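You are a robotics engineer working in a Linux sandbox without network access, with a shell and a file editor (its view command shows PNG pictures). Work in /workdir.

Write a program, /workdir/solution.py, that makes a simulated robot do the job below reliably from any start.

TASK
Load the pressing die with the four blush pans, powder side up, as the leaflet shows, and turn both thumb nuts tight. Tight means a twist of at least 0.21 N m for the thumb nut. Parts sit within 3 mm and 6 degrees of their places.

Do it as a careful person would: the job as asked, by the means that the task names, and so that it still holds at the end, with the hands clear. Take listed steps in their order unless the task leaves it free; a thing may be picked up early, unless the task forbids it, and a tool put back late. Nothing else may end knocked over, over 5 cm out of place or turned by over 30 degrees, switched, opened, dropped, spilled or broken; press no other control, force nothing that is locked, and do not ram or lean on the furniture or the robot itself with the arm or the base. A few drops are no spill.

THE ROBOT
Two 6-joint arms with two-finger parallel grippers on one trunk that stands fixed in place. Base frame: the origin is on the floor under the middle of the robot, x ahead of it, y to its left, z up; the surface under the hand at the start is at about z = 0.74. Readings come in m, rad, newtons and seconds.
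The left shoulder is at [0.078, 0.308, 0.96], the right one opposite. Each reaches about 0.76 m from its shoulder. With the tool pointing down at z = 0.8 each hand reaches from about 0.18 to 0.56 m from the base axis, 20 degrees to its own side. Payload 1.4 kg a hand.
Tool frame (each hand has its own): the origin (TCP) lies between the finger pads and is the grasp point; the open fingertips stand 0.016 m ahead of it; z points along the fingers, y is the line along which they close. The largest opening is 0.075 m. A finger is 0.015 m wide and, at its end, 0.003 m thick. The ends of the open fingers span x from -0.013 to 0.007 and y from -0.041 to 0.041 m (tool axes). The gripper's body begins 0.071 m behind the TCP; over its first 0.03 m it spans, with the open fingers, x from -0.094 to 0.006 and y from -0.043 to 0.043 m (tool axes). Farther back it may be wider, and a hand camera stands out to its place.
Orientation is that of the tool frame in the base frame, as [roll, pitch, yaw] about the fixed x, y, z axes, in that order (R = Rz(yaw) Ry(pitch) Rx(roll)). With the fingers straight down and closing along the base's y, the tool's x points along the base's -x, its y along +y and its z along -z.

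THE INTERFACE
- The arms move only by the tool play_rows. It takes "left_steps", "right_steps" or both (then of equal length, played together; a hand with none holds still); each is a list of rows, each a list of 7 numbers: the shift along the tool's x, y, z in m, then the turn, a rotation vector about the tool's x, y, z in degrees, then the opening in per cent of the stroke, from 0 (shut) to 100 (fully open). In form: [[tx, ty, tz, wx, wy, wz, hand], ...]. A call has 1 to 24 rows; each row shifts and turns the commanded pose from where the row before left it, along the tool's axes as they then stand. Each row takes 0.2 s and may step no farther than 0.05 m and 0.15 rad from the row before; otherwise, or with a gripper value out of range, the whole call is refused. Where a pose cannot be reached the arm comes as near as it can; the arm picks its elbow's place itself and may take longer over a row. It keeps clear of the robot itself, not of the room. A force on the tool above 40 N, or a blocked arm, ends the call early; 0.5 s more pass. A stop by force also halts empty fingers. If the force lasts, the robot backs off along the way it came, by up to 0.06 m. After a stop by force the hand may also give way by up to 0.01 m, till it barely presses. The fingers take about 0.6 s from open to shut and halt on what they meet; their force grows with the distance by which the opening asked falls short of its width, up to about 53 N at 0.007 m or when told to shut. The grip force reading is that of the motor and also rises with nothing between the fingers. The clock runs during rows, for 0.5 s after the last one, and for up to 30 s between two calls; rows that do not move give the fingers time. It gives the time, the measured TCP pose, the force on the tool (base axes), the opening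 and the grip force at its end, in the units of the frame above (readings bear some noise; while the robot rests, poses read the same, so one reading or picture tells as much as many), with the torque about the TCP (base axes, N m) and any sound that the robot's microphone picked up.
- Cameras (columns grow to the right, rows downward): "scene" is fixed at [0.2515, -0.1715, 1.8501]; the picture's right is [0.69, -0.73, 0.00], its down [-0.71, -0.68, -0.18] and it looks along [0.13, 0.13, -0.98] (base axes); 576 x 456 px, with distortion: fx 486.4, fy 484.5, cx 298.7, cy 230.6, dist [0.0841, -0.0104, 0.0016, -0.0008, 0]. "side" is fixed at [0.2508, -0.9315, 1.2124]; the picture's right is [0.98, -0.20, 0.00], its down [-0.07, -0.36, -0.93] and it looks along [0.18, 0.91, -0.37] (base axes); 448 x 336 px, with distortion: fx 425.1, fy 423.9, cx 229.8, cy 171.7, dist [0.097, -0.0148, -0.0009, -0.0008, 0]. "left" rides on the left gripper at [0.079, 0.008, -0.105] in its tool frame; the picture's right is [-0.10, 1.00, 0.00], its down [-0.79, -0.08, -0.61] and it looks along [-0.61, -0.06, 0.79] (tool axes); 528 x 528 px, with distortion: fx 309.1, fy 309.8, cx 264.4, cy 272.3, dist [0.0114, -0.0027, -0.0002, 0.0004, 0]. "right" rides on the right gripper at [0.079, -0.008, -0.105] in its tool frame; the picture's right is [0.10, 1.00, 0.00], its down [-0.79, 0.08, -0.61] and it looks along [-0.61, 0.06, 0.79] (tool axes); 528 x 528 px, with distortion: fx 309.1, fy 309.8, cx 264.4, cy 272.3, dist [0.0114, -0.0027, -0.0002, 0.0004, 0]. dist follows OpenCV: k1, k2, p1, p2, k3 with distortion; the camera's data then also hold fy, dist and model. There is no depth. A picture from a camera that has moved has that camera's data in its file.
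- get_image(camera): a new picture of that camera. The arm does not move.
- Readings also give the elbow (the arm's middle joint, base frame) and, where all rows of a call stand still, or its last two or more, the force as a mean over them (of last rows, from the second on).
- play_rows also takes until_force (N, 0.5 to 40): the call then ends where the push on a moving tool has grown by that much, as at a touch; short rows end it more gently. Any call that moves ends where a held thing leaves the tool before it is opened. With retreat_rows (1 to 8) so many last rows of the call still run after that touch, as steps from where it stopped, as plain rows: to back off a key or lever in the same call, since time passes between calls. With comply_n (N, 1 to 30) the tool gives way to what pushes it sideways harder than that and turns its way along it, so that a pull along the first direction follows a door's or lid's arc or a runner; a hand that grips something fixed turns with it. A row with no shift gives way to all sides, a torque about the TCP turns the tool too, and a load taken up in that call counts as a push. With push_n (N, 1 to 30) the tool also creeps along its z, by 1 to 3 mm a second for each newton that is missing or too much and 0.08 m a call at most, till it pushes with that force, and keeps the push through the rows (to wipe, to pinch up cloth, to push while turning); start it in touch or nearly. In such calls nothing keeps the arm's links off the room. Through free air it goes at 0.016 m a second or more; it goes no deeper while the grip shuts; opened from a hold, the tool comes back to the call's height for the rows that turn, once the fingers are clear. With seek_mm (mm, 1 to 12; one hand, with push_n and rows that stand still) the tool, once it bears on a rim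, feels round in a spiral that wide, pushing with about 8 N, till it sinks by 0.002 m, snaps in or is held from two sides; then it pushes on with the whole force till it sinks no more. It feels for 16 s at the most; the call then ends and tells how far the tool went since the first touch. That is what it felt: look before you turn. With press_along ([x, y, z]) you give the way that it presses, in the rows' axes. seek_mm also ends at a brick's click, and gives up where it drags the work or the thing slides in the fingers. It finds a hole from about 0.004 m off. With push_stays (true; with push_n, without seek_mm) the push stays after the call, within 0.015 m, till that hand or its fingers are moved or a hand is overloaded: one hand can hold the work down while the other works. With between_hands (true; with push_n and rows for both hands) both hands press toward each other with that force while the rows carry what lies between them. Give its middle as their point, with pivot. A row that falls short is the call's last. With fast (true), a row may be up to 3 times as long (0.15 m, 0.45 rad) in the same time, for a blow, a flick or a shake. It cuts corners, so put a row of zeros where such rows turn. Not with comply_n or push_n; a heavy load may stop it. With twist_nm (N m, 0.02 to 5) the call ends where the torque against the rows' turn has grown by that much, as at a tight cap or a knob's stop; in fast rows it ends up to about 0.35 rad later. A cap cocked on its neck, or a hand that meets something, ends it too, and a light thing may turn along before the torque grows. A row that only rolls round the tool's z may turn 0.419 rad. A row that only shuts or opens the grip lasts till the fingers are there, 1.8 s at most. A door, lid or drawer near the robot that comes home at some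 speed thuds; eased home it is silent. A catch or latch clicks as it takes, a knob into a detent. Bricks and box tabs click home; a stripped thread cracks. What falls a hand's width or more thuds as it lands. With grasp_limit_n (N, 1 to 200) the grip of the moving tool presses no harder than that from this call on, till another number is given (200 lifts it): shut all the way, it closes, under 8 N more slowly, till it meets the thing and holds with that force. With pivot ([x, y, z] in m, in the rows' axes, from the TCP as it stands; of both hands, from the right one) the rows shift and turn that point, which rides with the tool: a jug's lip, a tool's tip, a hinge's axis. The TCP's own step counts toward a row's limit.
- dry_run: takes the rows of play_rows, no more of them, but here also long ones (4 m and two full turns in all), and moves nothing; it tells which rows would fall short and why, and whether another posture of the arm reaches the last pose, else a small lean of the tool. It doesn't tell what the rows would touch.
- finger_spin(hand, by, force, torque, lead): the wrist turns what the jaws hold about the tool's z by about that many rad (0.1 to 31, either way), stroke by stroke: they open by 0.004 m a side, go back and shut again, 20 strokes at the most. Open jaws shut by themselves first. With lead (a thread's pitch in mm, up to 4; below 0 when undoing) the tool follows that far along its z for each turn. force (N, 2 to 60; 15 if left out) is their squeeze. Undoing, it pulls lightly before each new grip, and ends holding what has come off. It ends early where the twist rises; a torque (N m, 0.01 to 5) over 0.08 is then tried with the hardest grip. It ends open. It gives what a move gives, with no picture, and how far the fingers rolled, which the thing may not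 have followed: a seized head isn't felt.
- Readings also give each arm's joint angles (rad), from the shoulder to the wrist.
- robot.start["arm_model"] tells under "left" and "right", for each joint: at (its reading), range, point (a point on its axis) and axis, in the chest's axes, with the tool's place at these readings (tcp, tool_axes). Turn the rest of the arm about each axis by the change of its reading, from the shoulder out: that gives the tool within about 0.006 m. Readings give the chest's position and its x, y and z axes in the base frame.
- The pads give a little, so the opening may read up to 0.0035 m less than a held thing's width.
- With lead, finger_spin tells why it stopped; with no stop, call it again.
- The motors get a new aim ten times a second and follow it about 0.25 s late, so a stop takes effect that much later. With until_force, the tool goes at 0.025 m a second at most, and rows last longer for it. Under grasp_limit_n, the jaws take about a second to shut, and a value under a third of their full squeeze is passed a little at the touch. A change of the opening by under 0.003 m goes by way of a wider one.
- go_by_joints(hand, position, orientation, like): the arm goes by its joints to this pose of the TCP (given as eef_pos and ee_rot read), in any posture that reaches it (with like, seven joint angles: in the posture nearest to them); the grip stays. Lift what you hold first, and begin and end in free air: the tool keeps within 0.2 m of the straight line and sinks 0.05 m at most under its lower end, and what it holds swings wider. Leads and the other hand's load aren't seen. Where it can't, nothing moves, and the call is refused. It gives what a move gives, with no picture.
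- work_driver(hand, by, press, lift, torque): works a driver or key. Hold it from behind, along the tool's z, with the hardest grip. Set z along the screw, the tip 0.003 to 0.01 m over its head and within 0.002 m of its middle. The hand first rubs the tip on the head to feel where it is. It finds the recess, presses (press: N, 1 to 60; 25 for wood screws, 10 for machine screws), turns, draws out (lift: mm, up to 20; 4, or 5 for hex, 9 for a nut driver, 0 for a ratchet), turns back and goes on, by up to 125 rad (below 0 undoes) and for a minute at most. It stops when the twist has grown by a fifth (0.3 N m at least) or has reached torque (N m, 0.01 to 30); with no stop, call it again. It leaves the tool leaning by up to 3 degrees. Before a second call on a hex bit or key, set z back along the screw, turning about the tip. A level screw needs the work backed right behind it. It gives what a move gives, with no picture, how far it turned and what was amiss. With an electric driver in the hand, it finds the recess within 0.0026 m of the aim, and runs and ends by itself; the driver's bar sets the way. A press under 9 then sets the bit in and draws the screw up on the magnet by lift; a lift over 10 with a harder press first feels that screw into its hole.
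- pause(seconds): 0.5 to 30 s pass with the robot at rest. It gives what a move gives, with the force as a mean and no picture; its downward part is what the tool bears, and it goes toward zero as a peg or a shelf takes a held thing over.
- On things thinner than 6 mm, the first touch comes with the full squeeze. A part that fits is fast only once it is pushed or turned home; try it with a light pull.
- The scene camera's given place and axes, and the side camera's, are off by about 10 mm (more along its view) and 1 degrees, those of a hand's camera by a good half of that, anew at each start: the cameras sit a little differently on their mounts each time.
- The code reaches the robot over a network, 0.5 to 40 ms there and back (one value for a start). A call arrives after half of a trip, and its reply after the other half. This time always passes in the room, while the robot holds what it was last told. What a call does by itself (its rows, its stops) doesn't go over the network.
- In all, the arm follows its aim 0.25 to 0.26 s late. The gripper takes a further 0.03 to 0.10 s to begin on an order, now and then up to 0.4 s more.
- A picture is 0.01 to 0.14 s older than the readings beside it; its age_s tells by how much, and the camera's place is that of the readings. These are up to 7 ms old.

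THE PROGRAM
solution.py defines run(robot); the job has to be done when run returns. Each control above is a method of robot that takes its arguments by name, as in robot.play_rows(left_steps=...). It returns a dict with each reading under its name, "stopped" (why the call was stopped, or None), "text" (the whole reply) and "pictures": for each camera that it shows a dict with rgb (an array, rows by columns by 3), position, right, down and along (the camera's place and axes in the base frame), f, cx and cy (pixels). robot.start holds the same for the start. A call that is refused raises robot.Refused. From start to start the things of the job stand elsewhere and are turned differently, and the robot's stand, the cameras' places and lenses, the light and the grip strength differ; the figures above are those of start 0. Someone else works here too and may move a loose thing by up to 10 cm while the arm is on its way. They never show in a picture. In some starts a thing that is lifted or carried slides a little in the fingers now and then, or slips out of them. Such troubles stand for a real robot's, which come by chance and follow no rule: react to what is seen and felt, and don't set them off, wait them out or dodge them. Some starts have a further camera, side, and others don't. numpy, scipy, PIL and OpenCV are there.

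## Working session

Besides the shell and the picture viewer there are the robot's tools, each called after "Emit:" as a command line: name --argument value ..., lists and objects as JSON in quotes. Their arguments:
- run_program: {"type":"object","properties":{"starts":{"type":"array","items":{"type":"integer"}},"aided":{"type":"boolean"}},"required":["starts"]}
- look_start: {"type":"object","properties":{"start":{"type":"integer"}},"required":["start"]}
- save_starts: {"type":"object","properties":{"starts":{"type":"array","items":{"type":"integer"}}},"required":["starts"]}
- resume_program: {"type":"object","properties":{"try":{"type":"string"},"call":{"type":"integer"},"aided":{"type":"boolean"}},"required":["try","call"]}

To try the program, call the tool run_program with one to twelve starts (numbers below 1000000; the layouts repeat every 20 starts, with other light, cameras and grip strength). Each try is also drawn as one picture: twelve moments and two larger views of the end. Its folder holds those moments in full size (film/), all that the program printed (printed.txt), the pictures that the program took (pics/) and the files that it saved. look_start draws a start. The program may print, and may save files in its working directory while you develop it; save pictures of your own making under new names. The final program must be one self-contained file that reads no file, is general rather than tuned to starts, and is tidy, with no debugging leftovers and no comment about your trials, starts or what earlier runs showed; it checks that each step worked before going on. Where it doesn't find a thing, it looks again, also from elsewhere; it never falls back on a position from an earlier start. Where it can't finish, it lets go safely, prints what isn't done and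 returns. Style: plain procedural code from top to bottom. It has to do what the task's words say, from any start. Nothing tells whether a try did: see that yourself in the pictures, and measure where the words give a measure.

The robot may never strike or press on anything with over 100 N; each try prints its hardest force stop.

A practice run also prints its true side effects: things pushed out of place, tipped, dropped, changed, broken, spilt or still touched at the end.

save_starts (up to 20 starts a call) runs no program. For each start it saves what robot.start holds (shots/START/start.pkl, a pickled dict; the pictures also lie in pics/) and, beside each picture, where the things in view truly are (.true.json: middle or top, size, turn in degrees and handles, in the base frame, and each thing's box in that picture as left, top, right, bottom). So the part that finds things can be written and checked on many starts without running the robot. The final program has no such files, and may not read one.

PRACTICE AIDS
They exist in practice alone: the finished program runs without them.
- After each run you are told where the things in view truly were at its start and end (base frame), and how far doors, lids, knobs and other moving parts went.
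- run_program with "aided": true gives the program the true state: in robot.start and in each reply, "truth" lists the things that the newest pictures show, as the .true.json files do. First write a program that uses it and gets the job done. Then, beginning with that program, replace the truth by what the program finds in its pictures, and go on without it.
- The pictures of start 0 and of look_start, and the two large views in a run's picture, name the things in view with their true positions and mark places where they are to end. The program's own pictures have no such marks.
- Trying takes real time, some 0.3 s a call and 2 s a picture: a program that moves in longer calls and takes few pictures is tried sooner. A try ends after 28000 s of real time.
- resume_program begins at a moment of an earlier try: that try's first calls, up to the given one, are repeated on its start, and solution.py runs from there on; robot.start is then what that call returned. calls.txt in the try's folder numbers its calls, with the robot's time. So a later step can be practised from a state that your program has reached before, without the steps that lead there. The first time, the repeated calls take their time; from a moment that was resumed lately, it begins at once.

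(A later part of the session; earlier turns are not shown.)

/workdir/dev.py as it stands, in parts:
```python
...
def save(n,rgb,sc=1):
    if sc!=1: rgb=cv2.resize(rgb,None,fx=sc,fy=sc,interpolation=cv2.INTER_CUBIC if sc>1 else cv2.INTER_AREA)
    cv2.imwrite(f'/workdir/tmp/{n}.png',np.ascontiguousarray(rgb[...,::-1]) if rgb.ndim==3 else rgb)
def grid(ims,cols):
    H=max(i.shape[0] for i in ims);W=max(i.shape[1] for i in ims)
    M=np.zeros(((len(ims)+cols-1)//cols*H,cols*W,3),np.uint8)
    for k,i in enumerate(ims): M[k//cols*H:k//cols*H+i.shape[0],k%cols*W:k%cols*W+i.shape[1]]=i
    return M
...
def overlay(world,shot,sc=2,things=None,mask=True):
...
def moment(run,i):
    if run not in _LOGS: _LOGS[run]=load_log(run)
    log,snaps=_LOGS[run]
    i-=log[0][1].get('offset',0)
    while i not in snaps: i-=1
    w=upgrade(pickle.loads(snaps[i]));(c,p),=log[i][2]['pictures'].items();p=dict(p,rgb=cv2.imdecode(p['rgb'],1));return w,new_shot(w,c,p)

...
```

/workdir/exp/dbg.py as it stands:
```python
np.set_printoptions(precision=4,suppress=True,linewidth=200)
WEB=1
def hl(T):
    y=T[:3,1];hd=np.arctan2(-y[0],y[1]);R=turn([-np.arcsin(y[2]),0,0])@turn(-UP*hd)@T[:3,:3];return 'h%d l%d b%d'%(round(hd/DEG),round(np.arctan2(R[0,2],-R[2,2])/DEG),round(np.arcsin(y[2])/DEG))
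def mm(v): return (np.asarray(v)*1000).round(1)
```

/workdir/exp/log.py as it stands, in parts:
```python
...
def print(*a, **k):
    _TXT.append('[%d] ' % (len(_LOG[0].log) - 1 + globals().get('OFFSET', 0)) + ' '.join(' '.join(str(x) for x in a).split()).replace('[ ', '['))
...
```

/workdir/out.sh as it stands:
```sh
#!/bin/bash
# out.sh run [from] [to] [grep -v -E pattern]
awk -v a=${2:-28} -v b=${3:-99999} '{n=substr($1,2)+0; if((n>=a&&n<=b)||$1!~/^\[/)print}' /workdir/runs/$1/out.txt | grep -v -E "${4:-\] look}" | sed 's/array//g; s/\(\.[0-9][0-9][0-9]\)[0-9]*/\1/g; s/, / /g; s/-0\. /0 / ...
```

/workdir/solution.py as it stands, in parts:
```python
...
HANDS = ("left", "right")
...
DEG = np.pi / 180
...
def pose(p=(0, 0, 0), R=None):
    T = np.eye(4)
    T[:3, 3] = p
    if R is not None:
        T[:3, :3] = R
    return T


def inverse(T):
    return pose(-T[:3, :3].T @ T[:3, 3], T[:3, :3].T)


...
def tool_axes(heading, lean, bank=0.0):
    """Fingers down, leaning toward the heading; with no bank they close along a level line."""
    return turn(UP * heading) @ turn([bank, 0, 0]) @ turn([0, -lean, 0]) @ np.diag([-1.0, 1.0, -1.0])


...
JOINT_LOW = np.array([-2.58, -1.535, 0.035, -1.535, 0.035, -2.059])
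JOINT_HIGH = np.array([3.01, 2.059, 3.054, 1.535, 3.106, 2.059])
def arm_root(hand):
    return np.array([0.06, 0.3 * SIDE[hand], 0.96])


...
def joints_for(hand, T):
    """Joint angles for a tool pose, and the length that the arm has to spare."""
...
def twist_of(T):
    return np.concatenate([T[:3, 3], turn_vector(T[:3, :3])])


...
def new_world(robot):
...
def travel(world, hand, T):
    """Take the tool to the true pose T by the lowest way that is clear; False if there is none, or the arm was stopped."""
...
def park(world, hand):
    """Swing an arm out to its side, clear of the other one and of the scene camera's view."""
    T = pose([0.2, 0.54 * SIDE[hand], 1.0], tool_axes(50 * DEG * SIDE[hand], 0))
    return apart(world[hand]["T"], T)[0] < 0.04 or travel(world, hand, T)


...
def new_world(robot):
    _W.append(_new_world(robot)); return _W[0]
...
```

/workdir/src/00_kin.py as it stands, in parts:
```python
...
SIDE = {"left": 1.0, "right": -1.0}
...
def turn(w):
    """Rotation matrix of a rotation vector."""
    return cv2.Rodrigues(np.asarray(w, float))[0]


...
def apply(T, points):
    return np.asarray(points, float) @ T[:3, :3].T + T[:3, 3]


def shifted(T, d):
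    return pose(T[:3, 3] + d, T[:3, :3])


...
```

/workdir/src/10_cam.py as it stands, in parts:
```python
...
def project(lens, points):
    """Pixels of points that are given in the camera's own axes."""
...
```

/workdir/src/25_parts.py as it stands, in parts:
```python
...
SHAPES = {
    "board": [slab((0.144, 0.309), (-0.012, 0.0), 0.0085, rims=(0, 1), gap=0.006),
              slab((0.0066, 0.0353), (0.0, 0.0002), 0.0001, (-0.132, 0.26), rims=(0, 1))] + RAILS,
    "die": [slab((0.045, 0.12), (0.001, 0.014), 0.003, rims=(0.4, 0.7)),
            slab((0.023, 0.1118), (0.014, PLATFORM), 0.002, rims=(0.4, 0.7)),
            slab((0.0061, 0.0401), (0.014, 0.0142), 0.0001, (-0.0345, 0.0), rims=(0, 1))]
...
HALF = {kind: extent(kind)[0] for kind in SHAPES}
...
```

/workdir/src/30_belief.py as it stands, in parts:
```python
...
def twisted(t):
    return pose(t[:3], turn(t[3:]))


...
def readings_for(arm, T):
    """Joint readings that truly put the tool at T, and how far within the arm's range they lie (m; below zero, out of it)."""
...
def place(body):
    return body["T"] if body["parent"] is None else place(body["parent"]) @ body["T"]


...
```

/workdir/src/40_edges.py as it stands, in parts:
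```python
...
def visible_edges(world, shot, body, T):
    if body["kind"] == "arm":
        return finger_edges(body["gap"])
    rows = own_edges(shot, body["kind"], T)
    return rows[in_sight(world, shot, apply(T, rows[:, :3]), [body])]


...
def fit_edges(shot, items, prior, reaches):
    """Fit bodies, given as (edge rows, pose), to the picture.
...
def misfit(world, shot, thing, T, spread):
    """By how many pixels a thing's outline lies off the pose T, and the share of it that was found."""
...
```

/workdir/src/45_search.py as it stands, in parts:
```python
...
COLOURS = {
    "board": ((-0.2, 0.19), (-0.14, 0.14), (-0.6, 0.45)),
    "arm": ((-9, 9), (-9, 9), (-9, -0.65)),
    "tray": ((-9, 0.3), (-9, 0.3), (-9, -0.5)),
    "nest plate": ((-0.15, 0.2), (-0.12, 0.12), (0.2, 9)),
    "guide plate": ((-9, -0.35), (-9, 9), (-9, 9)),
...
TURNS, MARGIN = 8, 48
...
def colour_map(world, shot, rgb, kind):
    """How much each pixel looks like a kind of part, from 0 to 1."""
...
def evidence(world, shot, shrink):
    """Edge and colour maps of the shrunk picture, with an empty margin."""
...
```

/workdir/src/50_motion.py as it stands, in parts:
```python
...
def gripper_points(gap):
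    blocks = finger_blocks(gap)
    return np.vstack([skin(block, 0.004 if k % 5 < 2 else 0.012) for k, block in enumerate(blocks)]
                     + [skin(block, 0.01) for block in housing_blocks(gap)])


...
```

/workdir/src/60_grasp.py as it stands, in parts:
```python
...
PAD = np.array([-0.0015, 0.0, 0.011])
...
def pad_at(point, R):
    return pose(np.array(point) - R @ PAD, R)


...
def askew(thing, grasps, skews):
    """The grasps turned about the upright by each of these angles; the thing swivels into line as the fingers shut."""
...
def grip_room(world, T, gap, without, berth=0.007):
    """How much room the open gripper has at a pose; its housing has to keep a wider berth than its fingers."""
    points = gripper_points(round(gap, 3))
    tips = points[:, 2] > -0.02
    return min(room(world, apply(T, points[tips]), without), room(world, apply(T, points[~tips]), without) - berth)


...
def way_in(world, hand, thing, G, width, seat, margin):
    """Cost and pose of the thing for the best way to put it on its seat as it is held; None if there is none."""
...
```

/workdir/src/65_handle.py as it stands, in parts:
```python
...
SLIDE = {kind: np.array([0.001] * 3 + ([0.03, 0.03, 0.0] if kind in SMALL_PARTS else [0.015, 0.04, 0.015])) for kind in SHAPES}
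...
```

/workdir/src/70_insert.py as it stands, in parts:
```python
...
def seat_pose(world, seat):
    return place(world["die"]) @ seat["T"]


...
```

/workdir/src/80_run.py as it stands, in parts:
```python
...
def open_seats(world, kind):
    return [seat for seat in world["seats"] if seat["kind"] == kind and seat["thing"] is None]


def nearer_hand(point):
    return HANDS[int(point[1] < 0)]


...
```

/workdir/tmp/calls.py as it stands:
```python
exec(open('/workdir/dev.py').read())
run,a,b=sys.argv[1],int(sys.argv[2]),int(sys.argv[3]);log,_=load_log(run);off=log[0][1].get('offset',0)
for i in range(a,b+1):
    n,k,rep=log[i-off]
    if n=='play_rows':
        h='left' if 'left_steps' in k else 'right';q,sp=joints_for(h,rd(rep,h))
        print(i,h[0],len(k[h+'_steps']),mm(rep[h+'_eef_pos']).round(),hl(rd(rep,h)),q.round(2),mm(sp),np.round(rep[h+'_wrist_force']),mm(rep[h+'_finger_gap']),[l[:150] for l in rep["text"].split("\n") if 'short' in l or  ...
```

```bash
cd /workdir && python3 - <<'E'
import pickle,glob
log,_=pickle.load(open('runs/028_start91/log.pkl','rb'))
for i in range(105,116):
    t=log[i][2]['text']
    k=t.find('right_elbow')
    print(i, log[i][0], log[i][2]['stopped'], t[k:].split('\n',1)[-1][:600] if k>0 else '')
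print(list(log[107][2].keys()))
import re,collections
c=collections.Counter()
for f in sorted(glob.glob('runs/02[5-8]*/log.pkl')):
    log,_=pickle.load(open(f,'rb'))
    for i,(n,k,r) in enumerate(log):
        for l in r.get('text','').split('\n'):
            if not re.match(r'(left|right)_|clock|chest|taken',l) and l.strip():
                c[re.sub(r'[-\d.]+','#',l)[:150]]+=1
for k,v in c.most_common(25): print(v,k)
E
```

```text
105 play_rows None right joints allow a turn about the tool's z of: [0.0, -2.094]
chest position: [-0.0001, 0.0002, 0.9598]
chest axes: [[1.0, 0.0, 0.0], [0.0, 1.0, 0.0], [0.0, 0.0, 1.0]]
106 get_image None 
107 play_rows None right hand out of reach, approached as far as the arm can: row 1 (row 1: the arm would meet the robot's body; short by 0.008 m and 0.0 rad)
right joints allow a turn about the tool's z of: [0.0, -2.094]
chest position: [-0.0001, 0.0002, 0.9598]
chest axes: [[1.0, 0.0, 0.0], [0.0, 1.0, 0.0], [0.0, 0.0, 1.0]]
108 get_image None 
109 play_rows None right hand out of reach, approached as far as the arm can: row 1 (row 1: the arm would meet the robot's body; short by 0.005 m and 0.0 rad)
right joints allow a turn about the tool's z of: [0.0, -2.094]
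chest position: [-0.0001, 0.0002, 0.9598]
chest axes: [[1.0, 0.0, 0.0], [0.0, 1.0, 0.0], [0.0, 0.0, 1.0]]
110 play_rows None right joints allow a turn about the tool's z of: [0.0, -2.094]
chest position: [-0.0001, 0.0002, 0.9598]
chest axes: [[1.0, 0.0, 0.0], [0.0, 1.0, 0.0], [0.0, 0.0, 1.0]]
111 play_rows None right joints allow a turn about the tool's z of: [0.0, -2.094]
chest position: [-0.0001, 0.0002, 0.9598]
chest axes: [[1.0, 0.0, 0.0], [0.0, 1.0, 0.0], [0.0, 0.0, 1.0]]
112 play_rows None right joints allow a turn about the tool's z of: [2.269, -2.094]
chest position: [-0.0001, 0.0002, 0.9598]
chest axes: [[1.0, 0.0, 0.0], [0.0, 1.0, 0.0], [0.0, 0.0, 1.0]]
113 get_image None 
114 play_rows None right joints allow a turn about the tool's z of: [2.967, -1.396]
chest position: [-0.0001, 0.0002, 0.9598]
chest axes: [[1.0, 0.0, 0.0], [0.0, 1.0, 0.0], [0.0, 0.0, 1.0]]
115 get_image None 
['stopped', 'text', 'clock', 'left_eef_pos', 'left_ee_rot', 'left_wrist_force', 'left_wrist_torque', 'left_finger_gap', 'left_gripper_force', 'left_joint angles', 'left_elbow', 'right_eef_pos', 'right_ee_rot', 'right_wrist_force', 'right_wrist_torque', 'right_finger_gap', 'right_gripper_force', 'right_joint angles', 'right_elbow', 'right hand out of reach, approached as far as the arm can', "right joints allow a turn about the tool's z of", 'chest position', 'chest axes', 'pictures']
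4667 left joints allow a turn about the tool's z of: [#, #]
3044 right joints allow a turn about the tool's z of: [#, #]
717 stops so far: #, the hardest at # N
448 stopped in row # (left hand): the torque grew by the amount asked; the commanded pose is now the measured one
62 stopped in row # (right hand): the torque grew by the amount asked; the commanded pose is now the measured one
10 stopped in row # (right hand): the force on the tool passed its limit at # N (the readings are from after the stop); the commanded pose is now the mea
6 stopped in row # (left hand): the held thing left the tool; the commanded pose is now the measured one
4 right hand out of reach, approached as far as the arm can: row # (row #: the arm can't take that pose from this posture; short by # m and # rad)
2 left hand out of reach, approached as far as the arm can: row # (row #: the arm would meet the robot's body; short by # m and # rad)
2 stopped in row # (right hand): the held thing left the tool; the commanded pose is now the measured one
2 left hand out of reach, approached as far as the arm can: row # (row #: the arm can't take that pose from this posture; short by # m and # rad)
2 heard: thud
2 right hand out of reach, approached as far as the arm can: row # (row #: the arm would meet the robot's body; short by # m and # rad)
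```

```bash
cd /workdir && cp -r src tmp/src_bak28 && cat build.sh && cat > exp/e9.py <<'E'
import pickle
def run(robot):
    world=new_world(robot); rng=np.random.default_rng(1); out=[]
    for hand in HANDS: park(world,hand)
    hand='right'; arm=world[hand]
    travel(world,hand,pose([0.42,-0.3,0.9],tool_axes(0,0.2)))
    while len(out)<700:
        p=np.array([rng.uniform(.2,.36),rng.uniform(-.45,.05),rng.uniform(.75,.84)])
        o=p-arm_root(hand)
        T=pose(p,tool_axes(np.arctan2(o[1],o[0])+rng.uniform(-1.4,1.4),rng.uniform(-.2,.8)))
        q,spare=joints_for(hand,T)
        if (q<JOINT_LOW+.1).any() or (q>JOINT_HIGH-.05).any() or spare<.02: continue
        s=twist_of(inverse(arm['aim'])@T)
        r=robot.dry_run(right_steps=[[*map(float,s[:3]),*map(float,s[3:]/DEG),60.]])
        out.append((T,q,r['text']))
    pickle.dump(out,open('dry.pkl','wb'))
    for o in out[:3]: print(o[2][:400])
E
./build.sh exp/e9.py; tail -5 solution.py | cut -c1-100
```

```text
#!/bin/bash
cd /workdir; cat src/*.py exp/dbg.py "$@" exp/log.py > solution.py; python3 -m py_compile solution.py
    except Exception:
        _TXT.append(traceback.format_exc())
    finally:
        r.snap(); open('out.txt', 'w').write('\n'.join(_TXT) + '\n'); _print('\n'.join(_TXT[-1:])[-3
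        pickle.dump((r.log, r.snaps), open('log.pkl', 'wb'))
```

Emit:
run_program --starts '[91]'

```text
start 91: the program ran to its end; ended at 30 s after 703 calls; force stops 0; side effects: none; picture: runs/029_start91/film.png
truly, at the start (base frame, m): nest plate middle [0.55, 0.252, 0.763], turned 0.0 degrees; guide plate middle [0.55, 0.168, 0.767], turned 0.0 degrees; pressure bar middle [0.65, -0.01, 0.766], turned -90.0 degrees; blush pan middle [0.418, -0.311, 0.757], turned -166.0 degrees; brass punch middle [0.373, -0.116, 0.757], turned 86.0 degrees; blush pan middle [0.311, -0.175, 0.745], turned -137.0 degrees; brass punch middle [0.622, -0.17, 0.765], turned 68.0 degrees; blush pan middle [0.423, -0.039, 0.757], turned -169.0 degrees; brass punch middle [0.602, -0.315, 0.765], turned -3.0 degrees; blush pan middle [0.651, -0.325, 0.754], turned -11.0 degrees; brass punch middle [0.482, -0.171, 0.765], turned 128.0 degrees; thrust collar middle [0.329, -0.066, 0.745], turned -143.0 degrees; thrust collar middle [0.408, -0.183, 0.757], turned 154.0 degrees; thumb nut middle [0.362, -0.238, 0.748], turned -39.0 degrees; thumb nut middle [0.486, -0.343, 0.748], turned 145.0 degrees; black sock tray middle [0.485, -0.475, 0.757], turned -90.0 degrees
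truly, at the end (base frame, m): nest plate middle [0.55, 0.252, 0.763], turned 0.0 degrees; guide plate middle [0.55, 0.168, 0.767], turned 0.0 degrees; pressure bar middle [0.65, -0.01, 0.766], turned -90.0 degrees; blush pan middle [0.418, -0.311, 0.757], turned -166.0 degrees; brass punch middle [0.373, -0.116, 0.757], turned 86.0 degrees; blush pan middle [0.311, -0.175, 0.745], turned -137.0 degrees; brass punch middle [0.622, -0.17, 0.765], turned 68.0 degrees; blush pan middle [0.423, -0.039, 0.757], turned -169.0 degrees; brass punch middle [0.602, -0.315, 0.765], turned -3.0 degrees; blush pan middle [0.651, -0.325, 0.754], turned -11.0 degrees; brass punch middle [0.482, -0.171, 0.765], turned 128.0 degrees; thrust collar middle [0.329, -0.066, 0.745], turned -143.0 degrees; thrust collar middle [0.408, -0.183, 0.757], turned 154.0 degrees; thumb nut middle [0.362, -0.238, 0.748], turned -39.0 degrees; thumb nut middle [0.486, -0.343, 0.748], turned 145.0 degrees; black sock tray middle [0.485, -0.475, 0.757], turned -90.0 degrees
[703] every row is in reach cpu 1
```

```bash
cd /workdir && ./build.sh && head -30 dev.py && python3 - <<'E'
import pickle,re,collections,glob
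import numpy as np
src=''.join(open(f).read() for f in sorted(glob.glob('src/*.py')))+open('exp/dbg.py').read()
exec(src)
out=pickle.load(open('runs/029_start91/dry.pkl','rb'))
c=collections.Counter(re.sub(r'[-\d.]+','#',o[2])[:110] for o in out)
for k,v in c.most_common(): print(v,k)
bad=np.array(["meet" in o[2] for o in out])
pts=gripper_points(0.045)
F=[]
for T,q,t in out:
    P=apply(T,pts); k=np.argmin(P[:,0]); cam=apply(T,[0.0876,0,-0.116])
    r=np.hypot(P[:,0]-0.06,P[:,1]+0.3)
    F.append([P[k,0],r.min(),P[np.argmin(r),2],q[2],q[3],q[1],np.hypot(cam[0]-.06,cam[1]+.3),cam[2]])
F=np.array(F)
for j,n in enumerate('xmin rmin z q2 q3 q1 rcam zcam'.split()):
    print(n,'bad',np.percentile(F[bad,j],[0,5,50,95,100]).round(3),'ok',np.percentile(F[~bad,j],[0,5,50,95,100]).round(3))
pickle.dump((F,bad),open('tmp/dryF.pkl','wb'))
E
```

```text
import time,glob,pickle,sys,os,json
from scipy.optimize import least_squares
for _f in sorted(glob.glob('/workdir/src/*.py')): exec(compile(open(_f).read(),_f,'exec'))
np.set_printoptions(precision=4,suppress=True,linewidth=200)
def load_log(run):
    return pickle.load(open(f'/workdir/runs/{run}/log.pkl','rb'))
def shots_of(run):
    log,notes=load_log(run);out=[];last=None
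    for i,(n,k,rep) in enumerate(log):
        if 'clock' in rep: last=rep
        for c,p in rep['pictures'].items():
            p=dict(p);p['rgb']=cv2.imdecode(p['rgb'],1);out.append(dict(i=i,cam=c,pic=p,rep=last,truth=rep.get('truth')))
    return out
def start_of(i): return pickle.load(open(f'/workdir/shots/{i}/start.pkl','rb'))
def truth_of(i):
    th={}
    for f in glob.glob(f'/workdir/shots/{i}/pics/*.true.json'):
        for t in json.load(open(f))['things']: th[(t['name'],tuple(t['centre']))]=t
    return list(th.values())
def save(n,rgb,sc=1):
    if sc!=1: rgb=cv2.resize(rgb,None,fx=sc,fy=sc,interpolation=cv2.INTER_CUBIC if sc>1 else cv2.INTER_AREA)
    cv2.imwrite(f'/workdir/tmp/{n}.png',np.ascontiguousarray(rgb[...,::-1]) if rgb.ndim==3 else rgb)
def grid(ims,cols):
    H=max(i.shape[0] for i in ims);W=max(i.shape[1] for i in ims)
    M=np.zeros(((len(ims)+cols-1)//cols*H,cols*W,3),np.uint8)
    for k,i in enumerate(ims): M[k//cols*H:k//cols*H+i.shape[0],k%cols*W:k%cols*W+i.shape[1]]=i
    return M
def rd(rep,h): return pose(rep[h+'_eef_pos'],Rotation.from_euler('xyz',rep[h+'_ee_rot']).as_matrix())

class Fake:
544 every row is in reach
152 right hand would fall short: row # (row #: the arm would meet the robot's body; short by # m and # rad; no cle
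4 right hand would fall short: row # (row #: the arm would meet the robot's body; short by # m and # rad; anothe
xmin bad [0.044 0.067 0.129 0.168 0.173] ok [0.056 0.115 0.196 0.282 0.308]
rmin bad [0.024 0.049 0.133 0.292 0.346] ok [0.041 0.088 0.194 0.323 0.385]
z bad [0.773 0.797 0.849 0.96  0.996] ok [0.778 0.818 0.886 0.948 1.002]
q2 bad [1.466 1.913 2.68  2.933 2.995] ok [0.992 1.614 2.286 2.72  2.915]
q3 bad [-0.792 -0.321  0.138  0.677  1.004] ok [-0.593 -0.104  0.476  0.864  1.286]
q1 bad [-0.506 -0.343  0.109  0.581  0.864] ok [-0.434 -0.117  0.323  0.704  1.097]
rcam bad [0.049 0.072 0.162 0.318 0.386] ok [0.068 0.112 0.222 0.35  0.424]
zcam bad [0.779 0.802 0.852 0.922 0.963] ok [0.775 0.813 0.888 0.946 0.967]
```

```bash
cd /workdir && cat > tmp/t.py <<'E'
exec(open('dev.py').read())
out=pickle.load(open('runs/029_start91/dry.pkl','rb'))
bad=np.array(["meet" in o[2] for o in out])
pts=gripper_points(0.045)
P=np.array([apply(T,pts) for T,q,t in out])
# voxel map: voxels touched by any OK pose are free
ok=P[~bad].reshape(-1,3)
for z0 in np.arange(.74,1.03,.04):
    row=[]
    for y0 in np.arange(-.52,.12,.04):
        m=(ok[:,2]>=z0)&(ok[:,2]<z0+.04)&(ok[:,1]>=y0)&(ok[:,1]<y0+.04)
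        row.append('%4d'%(ok[m,0].min()*1000) if m.any() else '   -')
    print('%.2f'%z0,''.join(row))
print('    ',''.join('%4d'%(y*100) for y in np.arange(-.52,.12,.04)))
best=[]
for X in np.arange(.12,.2,.005):
  for Z in np.arange(.86,1.05,.01):
    pred=((P[...,0]<X)&(P[...,2]<Z)).any(1)
    best.append(((bad&~pred).sum(),(pred&~bad).sum(),round(X,3),round(Z,2)))
print(sorted(best,key=lambda b:b[0]*5+b[1])[:5])
E
python3 tmp/t.py
```

```text
0.74  206 154 149 167 176 203 200 196 194 193 158 169 196 195 189 293
0.78   95 131 147 168 177 185 186 179 169 161 159 165 183 186 183 200
0.82   86  76  87 137 141 127 124 126 121 150  79  79 123 115 165 177
0.86   91  81  89 102  96  98  93  89 115 121  56  55  71 101 139 153
0.90  121  97  89  88 108 101  87  82 101 111  91  82  83 111 132 153
0.94  137 114  95  94 123 130 102 107 113 126 112  99  97 126 151 174
0.98  174 159 144 141 187 168 158 159 157 165  94  93  93 156 163 172
1.02  196 179 172 178 198 178 160 154 153 180 121 120 120 156 163 172
      -52 -48 -44 -40 -36 -32 -28 -24 -20 -16 -12  -8  -4   0   3   7
[(np.int64(5), np.int64(42), np.float64(0.175), np.float64(0.86)), (np.int64(3), np.int64(62), np.float64(0.18), np.float64(0.86)), (np.int64(1), np.int64(80), np.float64(0.185), np.float64(0.86)), (np.int64(3), np.int64(73), np.float64(0.175), np.float64(0.87)), (np.int64(8), np.int64(60), np.float64(0.17), np.float64(0.87))]
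```

```bash
cd /workdir && cat >> tmp/t.py <<'E'
pred=((P[...,0]<.175)&(P[...,2]<.86)).any(1)
for k in np.flatnonzero(bad&~pred): print(out[k][1].round(2),out[k][0][:3,3], np.maximum(P[k,:,0]-.175,P[k,:,2]-.86).min(), out[k][2][75:110])
E
python3 tmp/t.py | tail -5
```

```text
[ 0.61 -0.1   2.64  0.37  1.32 -0.82] [ 0.2242 -0.1733  0.8114] 0.002041031577971558 ody; short by 0.004 m and 0.017 rad
[ 0.23 -0.07  2.75  0.31  1.57 -0.03] [ 0.2129 -0.2644  0.7863] 0.006745761594895483 ody; short by 0.006 m and 0.0 rad; 
[ 0.92  0.34  2.41 -0.08  1.11 -0.72] [ 0.2245 -0.0064  0.7784] 0.0007412747072857995 ody; short by 0.007 m and 0.035 rad
[ 0.23 -0.33  2.8   0.44  1.64  0.28] [ 0.2031 -0.2649  0.8105] 0.004906581069360705 ody; short by 0.04 m and 0.017 rad;
[-0.03 -0.11  2.57  0.71  1.58 -0.17] [ 0.2021 -0.3131  0.8312] 0.017244704748455353 ody; short by 0.016 m and 0.017 rad
```

```bash
cd /workdir && sed -n 30,200p dev.py | cut -c1-220; cat tmp/t_g.py; cat show.py | cut -c1-200; cat exp/resume.py
```

```text
class Fake:
    def __init__(s,st): s.start=st
def overlay(world,shot,sc=2,things=None,mask=True):
    im=cv2.resize(shot['rgb'].astype('u1'),None,fx=sc,fy=sc,interpolation=cv2.INTER_CUBIC);C=place(shot['camera'])
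    if mask:
        cs,_=cv2.findContours(cv2.resize((shot['robot']<8).astype('u1'),None,fx=sc,fy=sc),cv2.RETR_LIST,cv2.CHAIN_APPROX_SIMPLE);cv2.drawContours(im,cs,-1,(255,0,255),1)
    for b in things or world['things']+([world[shot['name']]] if shot['name'] in HANDS else []):
        if not b['known'] and b['kind']!='arm': continue
        rows=visible_edges(world,shot,b,place(b))
        col={'blush pan':(0,0,255),'thumb nut':(255,255,0),'thrust collar':(255,0,0)}.get(b['kind'],(0,255,0))
        for u in project(shot['lens'],apply(inverse(C)@place(b),rows[:,:3])): cv2.circle(im,tuple(np.round(((u+.5)*sc-.5)*16).astype(int)),8,col,-1,cv2.LINE_AA,4)
    return im
Y0={0:-.06,4:-.06,6:-.01,8:-.01,11:-.01,17:-.01,2:.09,9:.09,10:.09,16:.09,5:.14,15:.14}
def to_truth(world,i): return pose([.55,Y0.get(i%20,.04),.752])@inverse(place(world['board']))
def compare(world,i,tr=None,lim=.006):
    A=to_truth(world,i);tr=tr or truth_of(i);out=[]
    for b in world['things'][2:]:
        c=[t for t in tr if t['name']==b['kind']]
        if not b['known']: out.append('MISSING '+b['kind']);continue
        if not c: continue
        T=A@place(b);t=min(c,key=lambda t:np.linalg.norm(t['centre']-T[:3,3]));e=T[:3,3]-t['centre'];tilt=np.arccos(np.clip(T[2,2],-1,1))/DEG
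        if np.linalg.norm(e)>lim or abs(tilt-t.get('tilt',0))>10: out.append('%s %s err %s tilt %d/%d'%(b['kind'],t['centre'],(e*1000).round(1),tilt,t.get('tilt',0)))
    return out
exec(open('/workdir/exp/dbg.py').read())
_LOGS={}
def moment(run,i):
    if run not in _LOGS: _LOGS[run]=load_log(run)
    log,snaps=_LOGS[run]
    i-=log[0][1].get('offset',0)
    while i not in snaps: i-=1
    w=upgrade(pickle.loads(snaps[i]));(c,p),=log[i][2]['pictures'].items();p=dict(p,rgb=cv2.imdecode(p['rgb'],1));return w,new_shot(w,c,p)

def upgrade(w):
    for b in w['bodies']: b.setdefault('times put down',0);b.setdefault('times given up',0)
    return w
def wload(i): return upgrade(pickle.load(open('/workdir/tmp/w%s.pkl'%i,'rb')))
exec(open('/workdir/dev.py').read())
for a in sys.argv[1:]:
    run,i,kind=a.split(':');w,sh=moment(run,int(i))
    kind=[k for k in SHAPES if k.endswith(kind) or k.startswith(kind)][0];seat=open_seats(w,kind)[0]
    for th in loose_parts(w,kind):
        t=time.time();g=plan_grasp(w,th,seat);T=place(th)
        if g is None: print(a,T[:3,3],None);continue
        way=way_in(w,g['hand'],th,g['held'],g['width'],seat_pose(w,seat),0.0005)
        print(a,T[:2,3].round(3),T[:3,2].round(1),g['hand'],hl(T@g['G']),mm(apply(g['held'],PAD)),'c%.1f'%g['cost'],'spare',mm(readings_for(w[g['hand']],T@g['G'])[1]),[o['kind'] for o in g['in the way']],None if way is None else hl(way[1]@g['held']),'%.1fs'%(time.time()-t))
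# show.py run mode idx... ; mode: f full, t top half, c centre crop x2, z centre x4; add r for raw
exec(open('/workdir/dev.py').read())
run,mode=sys.argv[1:3];ims=[]
for a in sys.argv[3:]:
    i,*at=map(int,a.split(','));w,sh=moment(run,i);sc=4 if 'z' in mode else 2 if 'c' in mode else 1
    im=overlay(w,sh,sc,mask=False) if 'r' not in mode else cv2.resize(sh['rgb'].astype('u1'),None,fx=sc,fy=sc,interpolation=cv2.INTER_CUBIC)
    if sc>1:
        u,v=np.array(at)*sc if at else (project(sh['lens'],apply(inverse(sh['camera']['T']),[.005,0,.018]))*sc).astype(int);im=im[max(v-180,0):v+180,max(u-220,0):u+220]
    elif 't' in mode and sh['name']!='scene': im=im[:350]
    if sh['name']!='scene': im=im[::-1,::-1]
    im=np.ascontiguousarray(im);cv2.putText(im,str(i),(3,14),0,.5,(0,255,255));ims.append(im)
save('a',grid(ims,min(3,len(ims))))
def run(robot):
    w=pickle.loads(zlib.decompress(base64.b64decode(SNAP)));w['robot']=robot;_W.append(w)
    for h in HANDS: w[h]['opening']=0. if w[h]['load'] is not None else min(100,100*w[h]['gap']/STROKE)
    load_die(w);finish(w)
```

```bash
cd /workdir && cat > tmp/t_bar.py <<'E'
exec(open('dev.py').read())
for a in sys.argv[1:]:
    run,i=a.split(':');w,sh=moment(run,int(i));th=w['pressure bar'];T=place(th);seat=open_seats(w,'pressure bar')[0];half=HALF['pressure bar']
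    print(a,T[:3,3],[mm(w[h]['errors'][12:15]) for h in HANDS])
    hand=nearer_hand(T[:3,3]);sg=SIDE[hand]
    for lean in (18,24,30,36):
      for skew in (0,9,18):
        row=[]
        for bank in (0,15,22,27,33,39):
            best=None
            for heading,sb,ss in itertools.product((90,270),(1,-1),(1,-1)):
                g={"held":pad_at([0,0,0.001],tool_axes(heading*DEG,lean*DEG,sb*bank*DEG)),"width": 2 * (half[0] * np.cos(bank * DEG) + half[2] * abs(np.sin(bank * DEG))), "slack": 0.009,'cost':0}
                g=askew(th,[g],[ss*skew])[0];P=T@g['G'];sp=readings_for(w[hand],P)[1]
                if best is None or sp>best[0]: best=(sp,g,P)
            sp,g,P=best
            way=way_in(w,hand,th,g['held'],g['width'],seat_pose(w,seat),0.0005)
            row.append('%4.0f/%4.1f/%s'%(sp*1000,1000*grip_room(w,P,g['gap'],[th],0.002),'---' if way is None else '%3.1f'%way[0]))
        print(lean,'%2d'%skew,'  '.join(row))
E
python3 tmp/t_bar.py 028_start60:343 028_start97:274
```

```text
028_start60:343 [ 0.6527 -0.0627  0.7655] [array([-12.7,   0.2,   2.4]), array([-18.1,  -6.8,   3.9])]
18  0 -130/ 6.9/---   -67/ 1.1/1.5   -40/-1.4/1.1   -21/-2.9/1.2     0/-4.7/1.4    20/-5.9/1.7
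18  9 -124/ 6.9/---   -67/ 0.5/1.5   -41/-2.1/1.1   -21/-3.9/1.2     2/-5.5/1.4    23/-6.9/1.7
18 18 -119/ 6.9/---   -68/ 0.1/1.5   -45/-2.9/1.1   -24/-4.6/1.2    -0/-5.9/1.4    21/-8.5/1.7
24  0 -121/ 6.4/---   -59/ 0.6/1.2   -31/-1.8/1.1   -13/-3.3/1.2     8/-5.0/1.4    27/-5.8/1.7
24  9 -111/ 6.4/---   -54/ 0.1/1.2   -29/-2.5/1.1   -12/-4.2/1.2     7/-5.9/1.4    26/-6.0/1.7
24 18 -103/ 6.4/---   -52/-0.3/1.2   -30/-3.3/1.1   -15/-4.9/1.2     2/-5.9/1.4    20/-8.7/1.7
30  0 -113/ 6.1/---   -51/ 0.3/1.1   -24/-2.1/1.1    -6/-3.6/1.3    14/-5.3/1.4    33/-5.8/1.7
30  9  -99/ 6.1/---   -43/-0.2/1.1   -18/-2.8/1.1    -1/-4.6/1.3    17/-5.9/1.4    34/-7.6/1.7
30 18  -87/ 6.1/---   -37/-0.6/1.1   -15/-3.6/1.1    -1/-5.2/1.3    16/-7.4/1.4    30/-12.2/1.7
36  0 -105/ 5.8/---   -46/ 0.1/1.2   -19/-2.3/1.3    -2/-3.9/1.4    18/-5.5/1.5    36/-5.8/1.8
36  9  -87/ 5.8/---   -32/-0.5/1.2    -9/-3.1/1.3     7/-4.8/1.4    25/-5.6/1.5    41/-7.3/1.8
36 18  -71/ 5.8/---   -23/-0.9/1.2    -2/-3.8/1.3    12/-5.5/1.4    28/-7.0/1.5    41/-12.5/1.8
028_start97:274 [ 0.6486 -0.0126  0.7654] [array([1.2, 0.1, 1.3]), array([ 9.4, -5.4,  0.9])]
18  0 -107/ 6.8/---   -48/ 1.0/1.1   -21/-1.4/1.1    -3/-3.0/1.2    18/-4.7/1.4    36/-5.9/1.7
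18  9 -102/ 6.8/---   -48/ 0.5/1.1   -20/-2.2/1.1    -1/-3.9/1.2    21/-5.6/1.4    42/-7.1/1.7
18 18  -98/ 6.8/---   -51/ 0.0/1.1   -22/-3.0/1.1    -2/-4.6/1.2    21/-5.8/1.4    43/-8.7/1.7
24  0  -96/ 6.4/---   -37/ 0.6/1.0   -10/-1.8/1.1     8/-3.4/1.2    28/-5.1/1.4    46/-5.7/1.7
24  9  -87/ 6.3/---   -33/ 0.0/1.0   -10/-2.6/1.1     6/-4.3/1.2    28/-5.9/1.4    47/-6.2/1.7
24 18  -80/ 6.3/---   -33/-0.4/1.0   -12/-3.4/1.1     1/-5.0/1.2    23/-5.8/1.4    44/-8.8/1.7
30  0  -86/ 6.0/---   -27/ 0.2/1.0    -1/-2.1/1.1    17/-3.7/1.2    36/-5.4/1.4    54/-5.8/1.7
30  9  -73/ 6.0/---   -20/-0.3/1.0     4/-2.9/1.1    19/-4.6/1.2    37/-5.8/1.4    53/-7.7/1.7
30 18  -62/ 6.0/---   -16/-0.7/1.0     5/-3.7/1.1    18/-5.3/1.2    33/-7.5/1.4    46/-12.4/1.7
36  0  -76/ 5.8/2.4   -18/-0.0/1.0     7/-2.4/1.2    24/-3.9/1.4    43/-5.6/1.5    60/-5.9/1.8
36  9  -59/ 5.7/2.4    -7/-0.6/1.0    15/-3.2/1.2    30/-4.9/1.4    47/-5.6/1.5    62/-7.1/1.8
36 18  -45/ 5.7/2.4     0/-1.0/1.0    20/-3.9/1.2    33/-5.6/1.4    47/-7.0/1.5    60/-12.6/1.8
```

```bash
cd /workdir && python3 tmp/calls.py 028_start97 275 283 | cut -c1-260; python3 show.py 028_start97 f 276 278 283
```

```text
275 r 22 [645. -23. 832.] h91 l42 b-27 [ 0.36  1.12  0.88  0.44  1.03 -1.21] 26.3 [ 0. -2.  1.] 40.2 []
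277 r 5 [650. -14. 807.] h91 l42 b-27 [ 0.37  1.2   0.83  0.41  1.03 -1.21] 22.1 [-3. -1.  1.] 40.2 []
279 r 4 [650.  -7. 802.] h90 l44 b-26 [ 0.38  1.24  0.78  0.42  1.02 -1.18] 18.4 [-6. -8. 17.] 40.2 []
280 r 4 [656.   1. 799.] h91 l44 b-29 [ 0.39  1.26  0.78  0.36  1.02 -1.19] 18.6 [-2. -0.  4.] 0.0 []
281 r 4 [665.   4. 808.] h91 l45 b-32 [ 0.39  1.25  0.78  0.31  1.02 -1.2 ] 18.9 [ 1. -1.  8.] 41.0 []
282 r 7 [642. -19. 825.] h92 l42 b-27 [ 0.37  1.14  0.88  0.44  1.02 -1.21] 26.2 [-1. -0.  0.] 41.3 []
```

View /workdir/tmp/a.png

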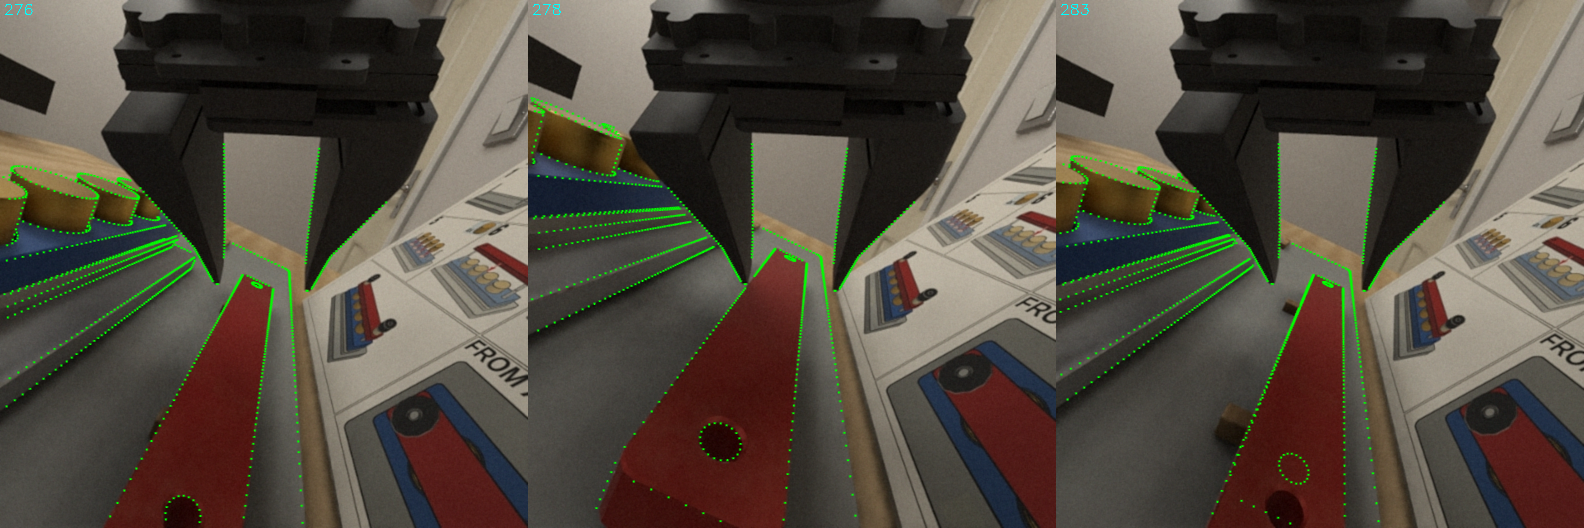

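```bash
cd /workdir && python3 show.py 028_start60 f 353 355 391 && cp tmp/a.png tmp/b.png && python3 show.py 028_start97 f 295 297 && python3 - <<'E'
import cv2,numpy as np
a=cv2.imread('/workdir/tmp/a.png');b=cv2.imread('/workdir/tmp/b.png')
cv2.imwrite('/workdir/tmp/a.png',cv2.resize(np.hstack([b,a]),None,fx=.62,fy=.62,interpolation=cv2.INTER_AREA))
E
```

```text
(no output)
```

View /workdir/tmp/a.png

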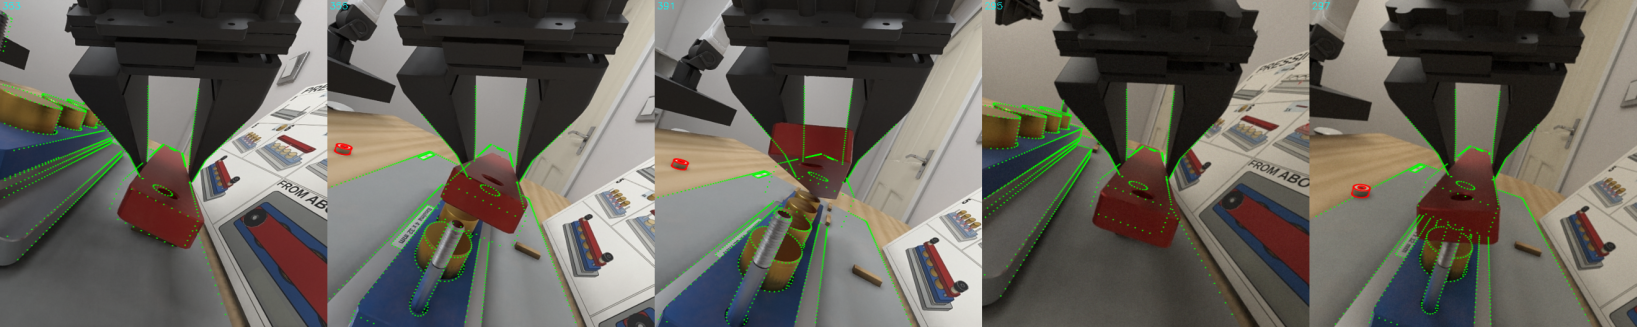

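```bash
cd /workdir && cat > tmp/t_refit.py <<'E'
exec(open('dev.py').read())
def cover(world, shot, kind, T):
    colour = evidence(world, shot, 2)[TURNS + list(COLOURS).index(kind)]
    points = apply(inverse(place(shot["camera"])) @ T, SHAPES[kind][0]["rim"][:, :3])
    pixels = (project(shot["lens"], points[points[:, 2] > 0.01]) - 0.5) / 2 + MARGIN
    if len(pixels)<3: return 0.
    mask = cv2.fillConvexPoly(np.zeros(colour.shape, np.uint8), cv2.convexHull(np.round(8 * pixels).astype(np.int32)), 1, shift=3)
    return float(colour[mask > 0].sum())
def refit(world, shot, load):
    arm, T = load["parent"], load["T"]
    flat = T @ pose(R=turn([0, -np.arctan(T[1, 2] / T[1, 0]), 0]))
    poses = [T, shifted(flat, [0, -flat[1, 3], 0])]
    fits=[]
    for start in poses:
        best=[start]
        for scale in (1, 0.5, 0.25, 0.12):
            twists = world["random"].normal(size=(120, 6)) * scale * [0.006, 0.0005, 0.006, 0.02, 0.15, 0.02]
            guesses = best + [pose(PAD) @ twisted(twist) @ pose(-PAD) @ best[k % len(best)] for k, twist in enumerate(twists)]
            best = sorted(guesses, key=lambda guess: -cover(world, shot, load["kind"], arm["T"] @ guess))[:4]
        for g in best:
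            rows=visible_edges(world,shot,load,arm['T']@g)
            (tw,),_,_,(share,)=fit_edges(shot,[(rows,arm['T']@g)],np.diag((2*SLIDE[load['kind']])**2),(7,4,2.5))
            g=g@twisted(tw)
            fits.append((share,cover(world,shot,load['kind'],arm['T']@g),g))
    return fits
ims=[]
for a in sys.argv[1:]:
    run,i,j=a.split(':');run='028_start'+run if '_' not in run else run
    w0,_=moment(run,int(j));w,sh=moment(run,int(i));h=sh['name'];L=w[h]['load'];L['T']=w0[h]['load']['T'];T0=L['T']
    t=time.time();fits=refit(w,sh,L)
    print(a,'before %d %.2f'%(cover(w,sh,L['kind'],place(L)),misfit(w,sh,L,place(L),SLIDE[L['kind']])[1]),[('%.2f %d'%f[:2]) for f in fits],'%.1fs'%(time.time()-t))
    L['T']=max(fits,key=lambda f:f[0]*f[1])[2];print('   ',mm(twist_of(pose(-PAD)@L['T']@inverse(T0)@pose(PAD))))
    ims.append(overlay(w,sh,1,things=[L],mask=False)[:400,60:470][::-1,::-1])
save('a',grid(ims,4))
E
OMP_NUM_THREADS=1 python3 tmp/t_refit.py 60:353:353 60:355:353 60:361:353 60:391:383 97:295:295 97:297:295 60:155:153 91:224:222
```

```text
60:353:353 before 112 0.74 ['0.30 690', '0.29 697', '0.27 714', '0.40 697', '0.17 466', '0.16 469', '0.27 427', '0.25 418'] 0.2s
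    [ 16.2   0.2   7.9 -37.1 260.7 -49.9]
60:355:353 before -9 0.21 ['0.64 740', '0.52 722', '0.54 718', '0.51 755', '0.26 559', '0.23 559', '0.27 532', '0.23 543'] 0.2s
    [  8.2   0.4  15.1  -8.6 258.5 -12.3]
60:361:353 before -79 0.15 ['0.93 812', '0.93 814', '0.49 769', '0.94 809', '0.27 522', '0.22 559', '0.27 555', '0.27 543'] 0.2s
    [ 10.1   0.5  11.1  -4.9 283.5  -4.3]
60:391:383 before -1579 0.17 ['0.25 310', '0.17 295', '0.21 308', '0.16 300', '0.84 370', '0.83 370', '0.82 369', '0.84 370'] 0.2s
    [ -16.5    0.9   -6.2  240.6  185.4 -221. ]
97:295:295 before 171 0.46 ['0.27 894', '0.25 923', '0.27 885', '0.27 893', '0.15 722', '0.11 686', '0.14 703', '0.15 695'] 0.2s
    [ 14.2  -1.    4.5 -12.2 168.8 -32. ]
97:297:295 before 91 0.28 ['0.21 870', '0.14 873', '0.24 817', '0.22 837', '0.51 808', '0.32 860', '0.39 801', '0.33 857'] 0.2s
    [  12.    -1.7    2.   228.9  100.4 -219.7]Traceback (most recent call last):
  File "/workdir/tmp/t_refit.py", line 29, in <module>
    w0,_=moment(run,int(j));w,sh=moment(run,int(i));h=sh['name'];L=w[h]['load'];L['T']=w0[h]['load']['T'];T0=L['T']
                                                                                       ~~~~~~~~~~~~~^^^^^
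TypeError: 'NoneType' object is not subscriptable
```

View /workdir/tmp/a.png

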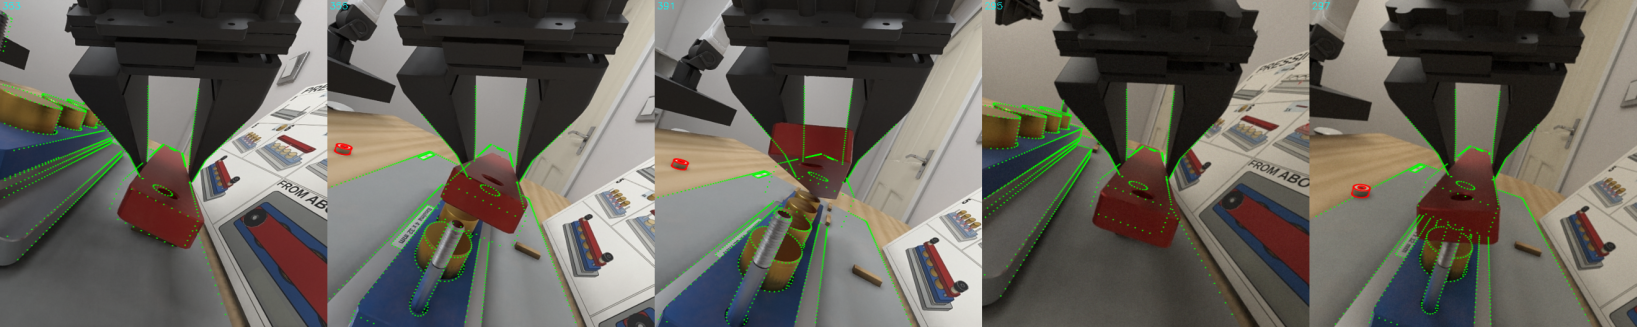

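```bash
cd /workdir && ./out.sh 028_start60 145 158 'look|found'; ./out.sh 028_start91 215 226 'look|found'; OMP_NUM_THREADS=1 python3 tmp/t_refit.py 60:353:353 60:355:353 60:361:353 60:391:383 97:295:295 97:297:295 >/dev/null; python3 - <<'E'
exec(open('/workdir/dev.py').read())
a=cv2.imread('/workdir/tmp/a.png')[...,::-1].copy()
for k,(run,i) in enumerate((('028_start60',348),('028_start97',297))):
    w,sh=moment(run,i)
    if k==0: im=overlay(w,sh,1,mask=False)[128:,60:470][::-1,::-1]
    else: im=np.repeat((colour_map(w,sh,sh['rgb'],'pressure bar')*255).astype('u1')[:400,60:470,None][::-1,::-1],3,2)
    a[400:,410*(2+k):410*(3+k)]=im
save('a',a)
E
```

```text
[145] seated? blush pan .8 1.0 1.44
[145] pick guide plate left [.551 .116 .767] h0 l45 b8 cost 5.4
[152] gripped gap 50.2 of 51.5 off [.8 -.4 .5] [-1 .21 .85]
[155] load off 3.1 share .74 .770 [51.7 -5.5 40.1 11.9 608.6 35.4] gap 50.2
[158] load off .5 share .80 .798 [-.1 0 .1 -.1 -.6 -.3] gap 50.2
[158] put down [.529 .121 .822] [.575 -.003 .818 ] h0 l45 b8
[221] gripped gap 49.8 of 50.0 off [.2 -.1 .8] [-.76 -.2 .72]
[224] load off 3.5 share .83 .838 [46.3 -5.6 39.1 27.5 543.8 13.5] gap 49.8
```

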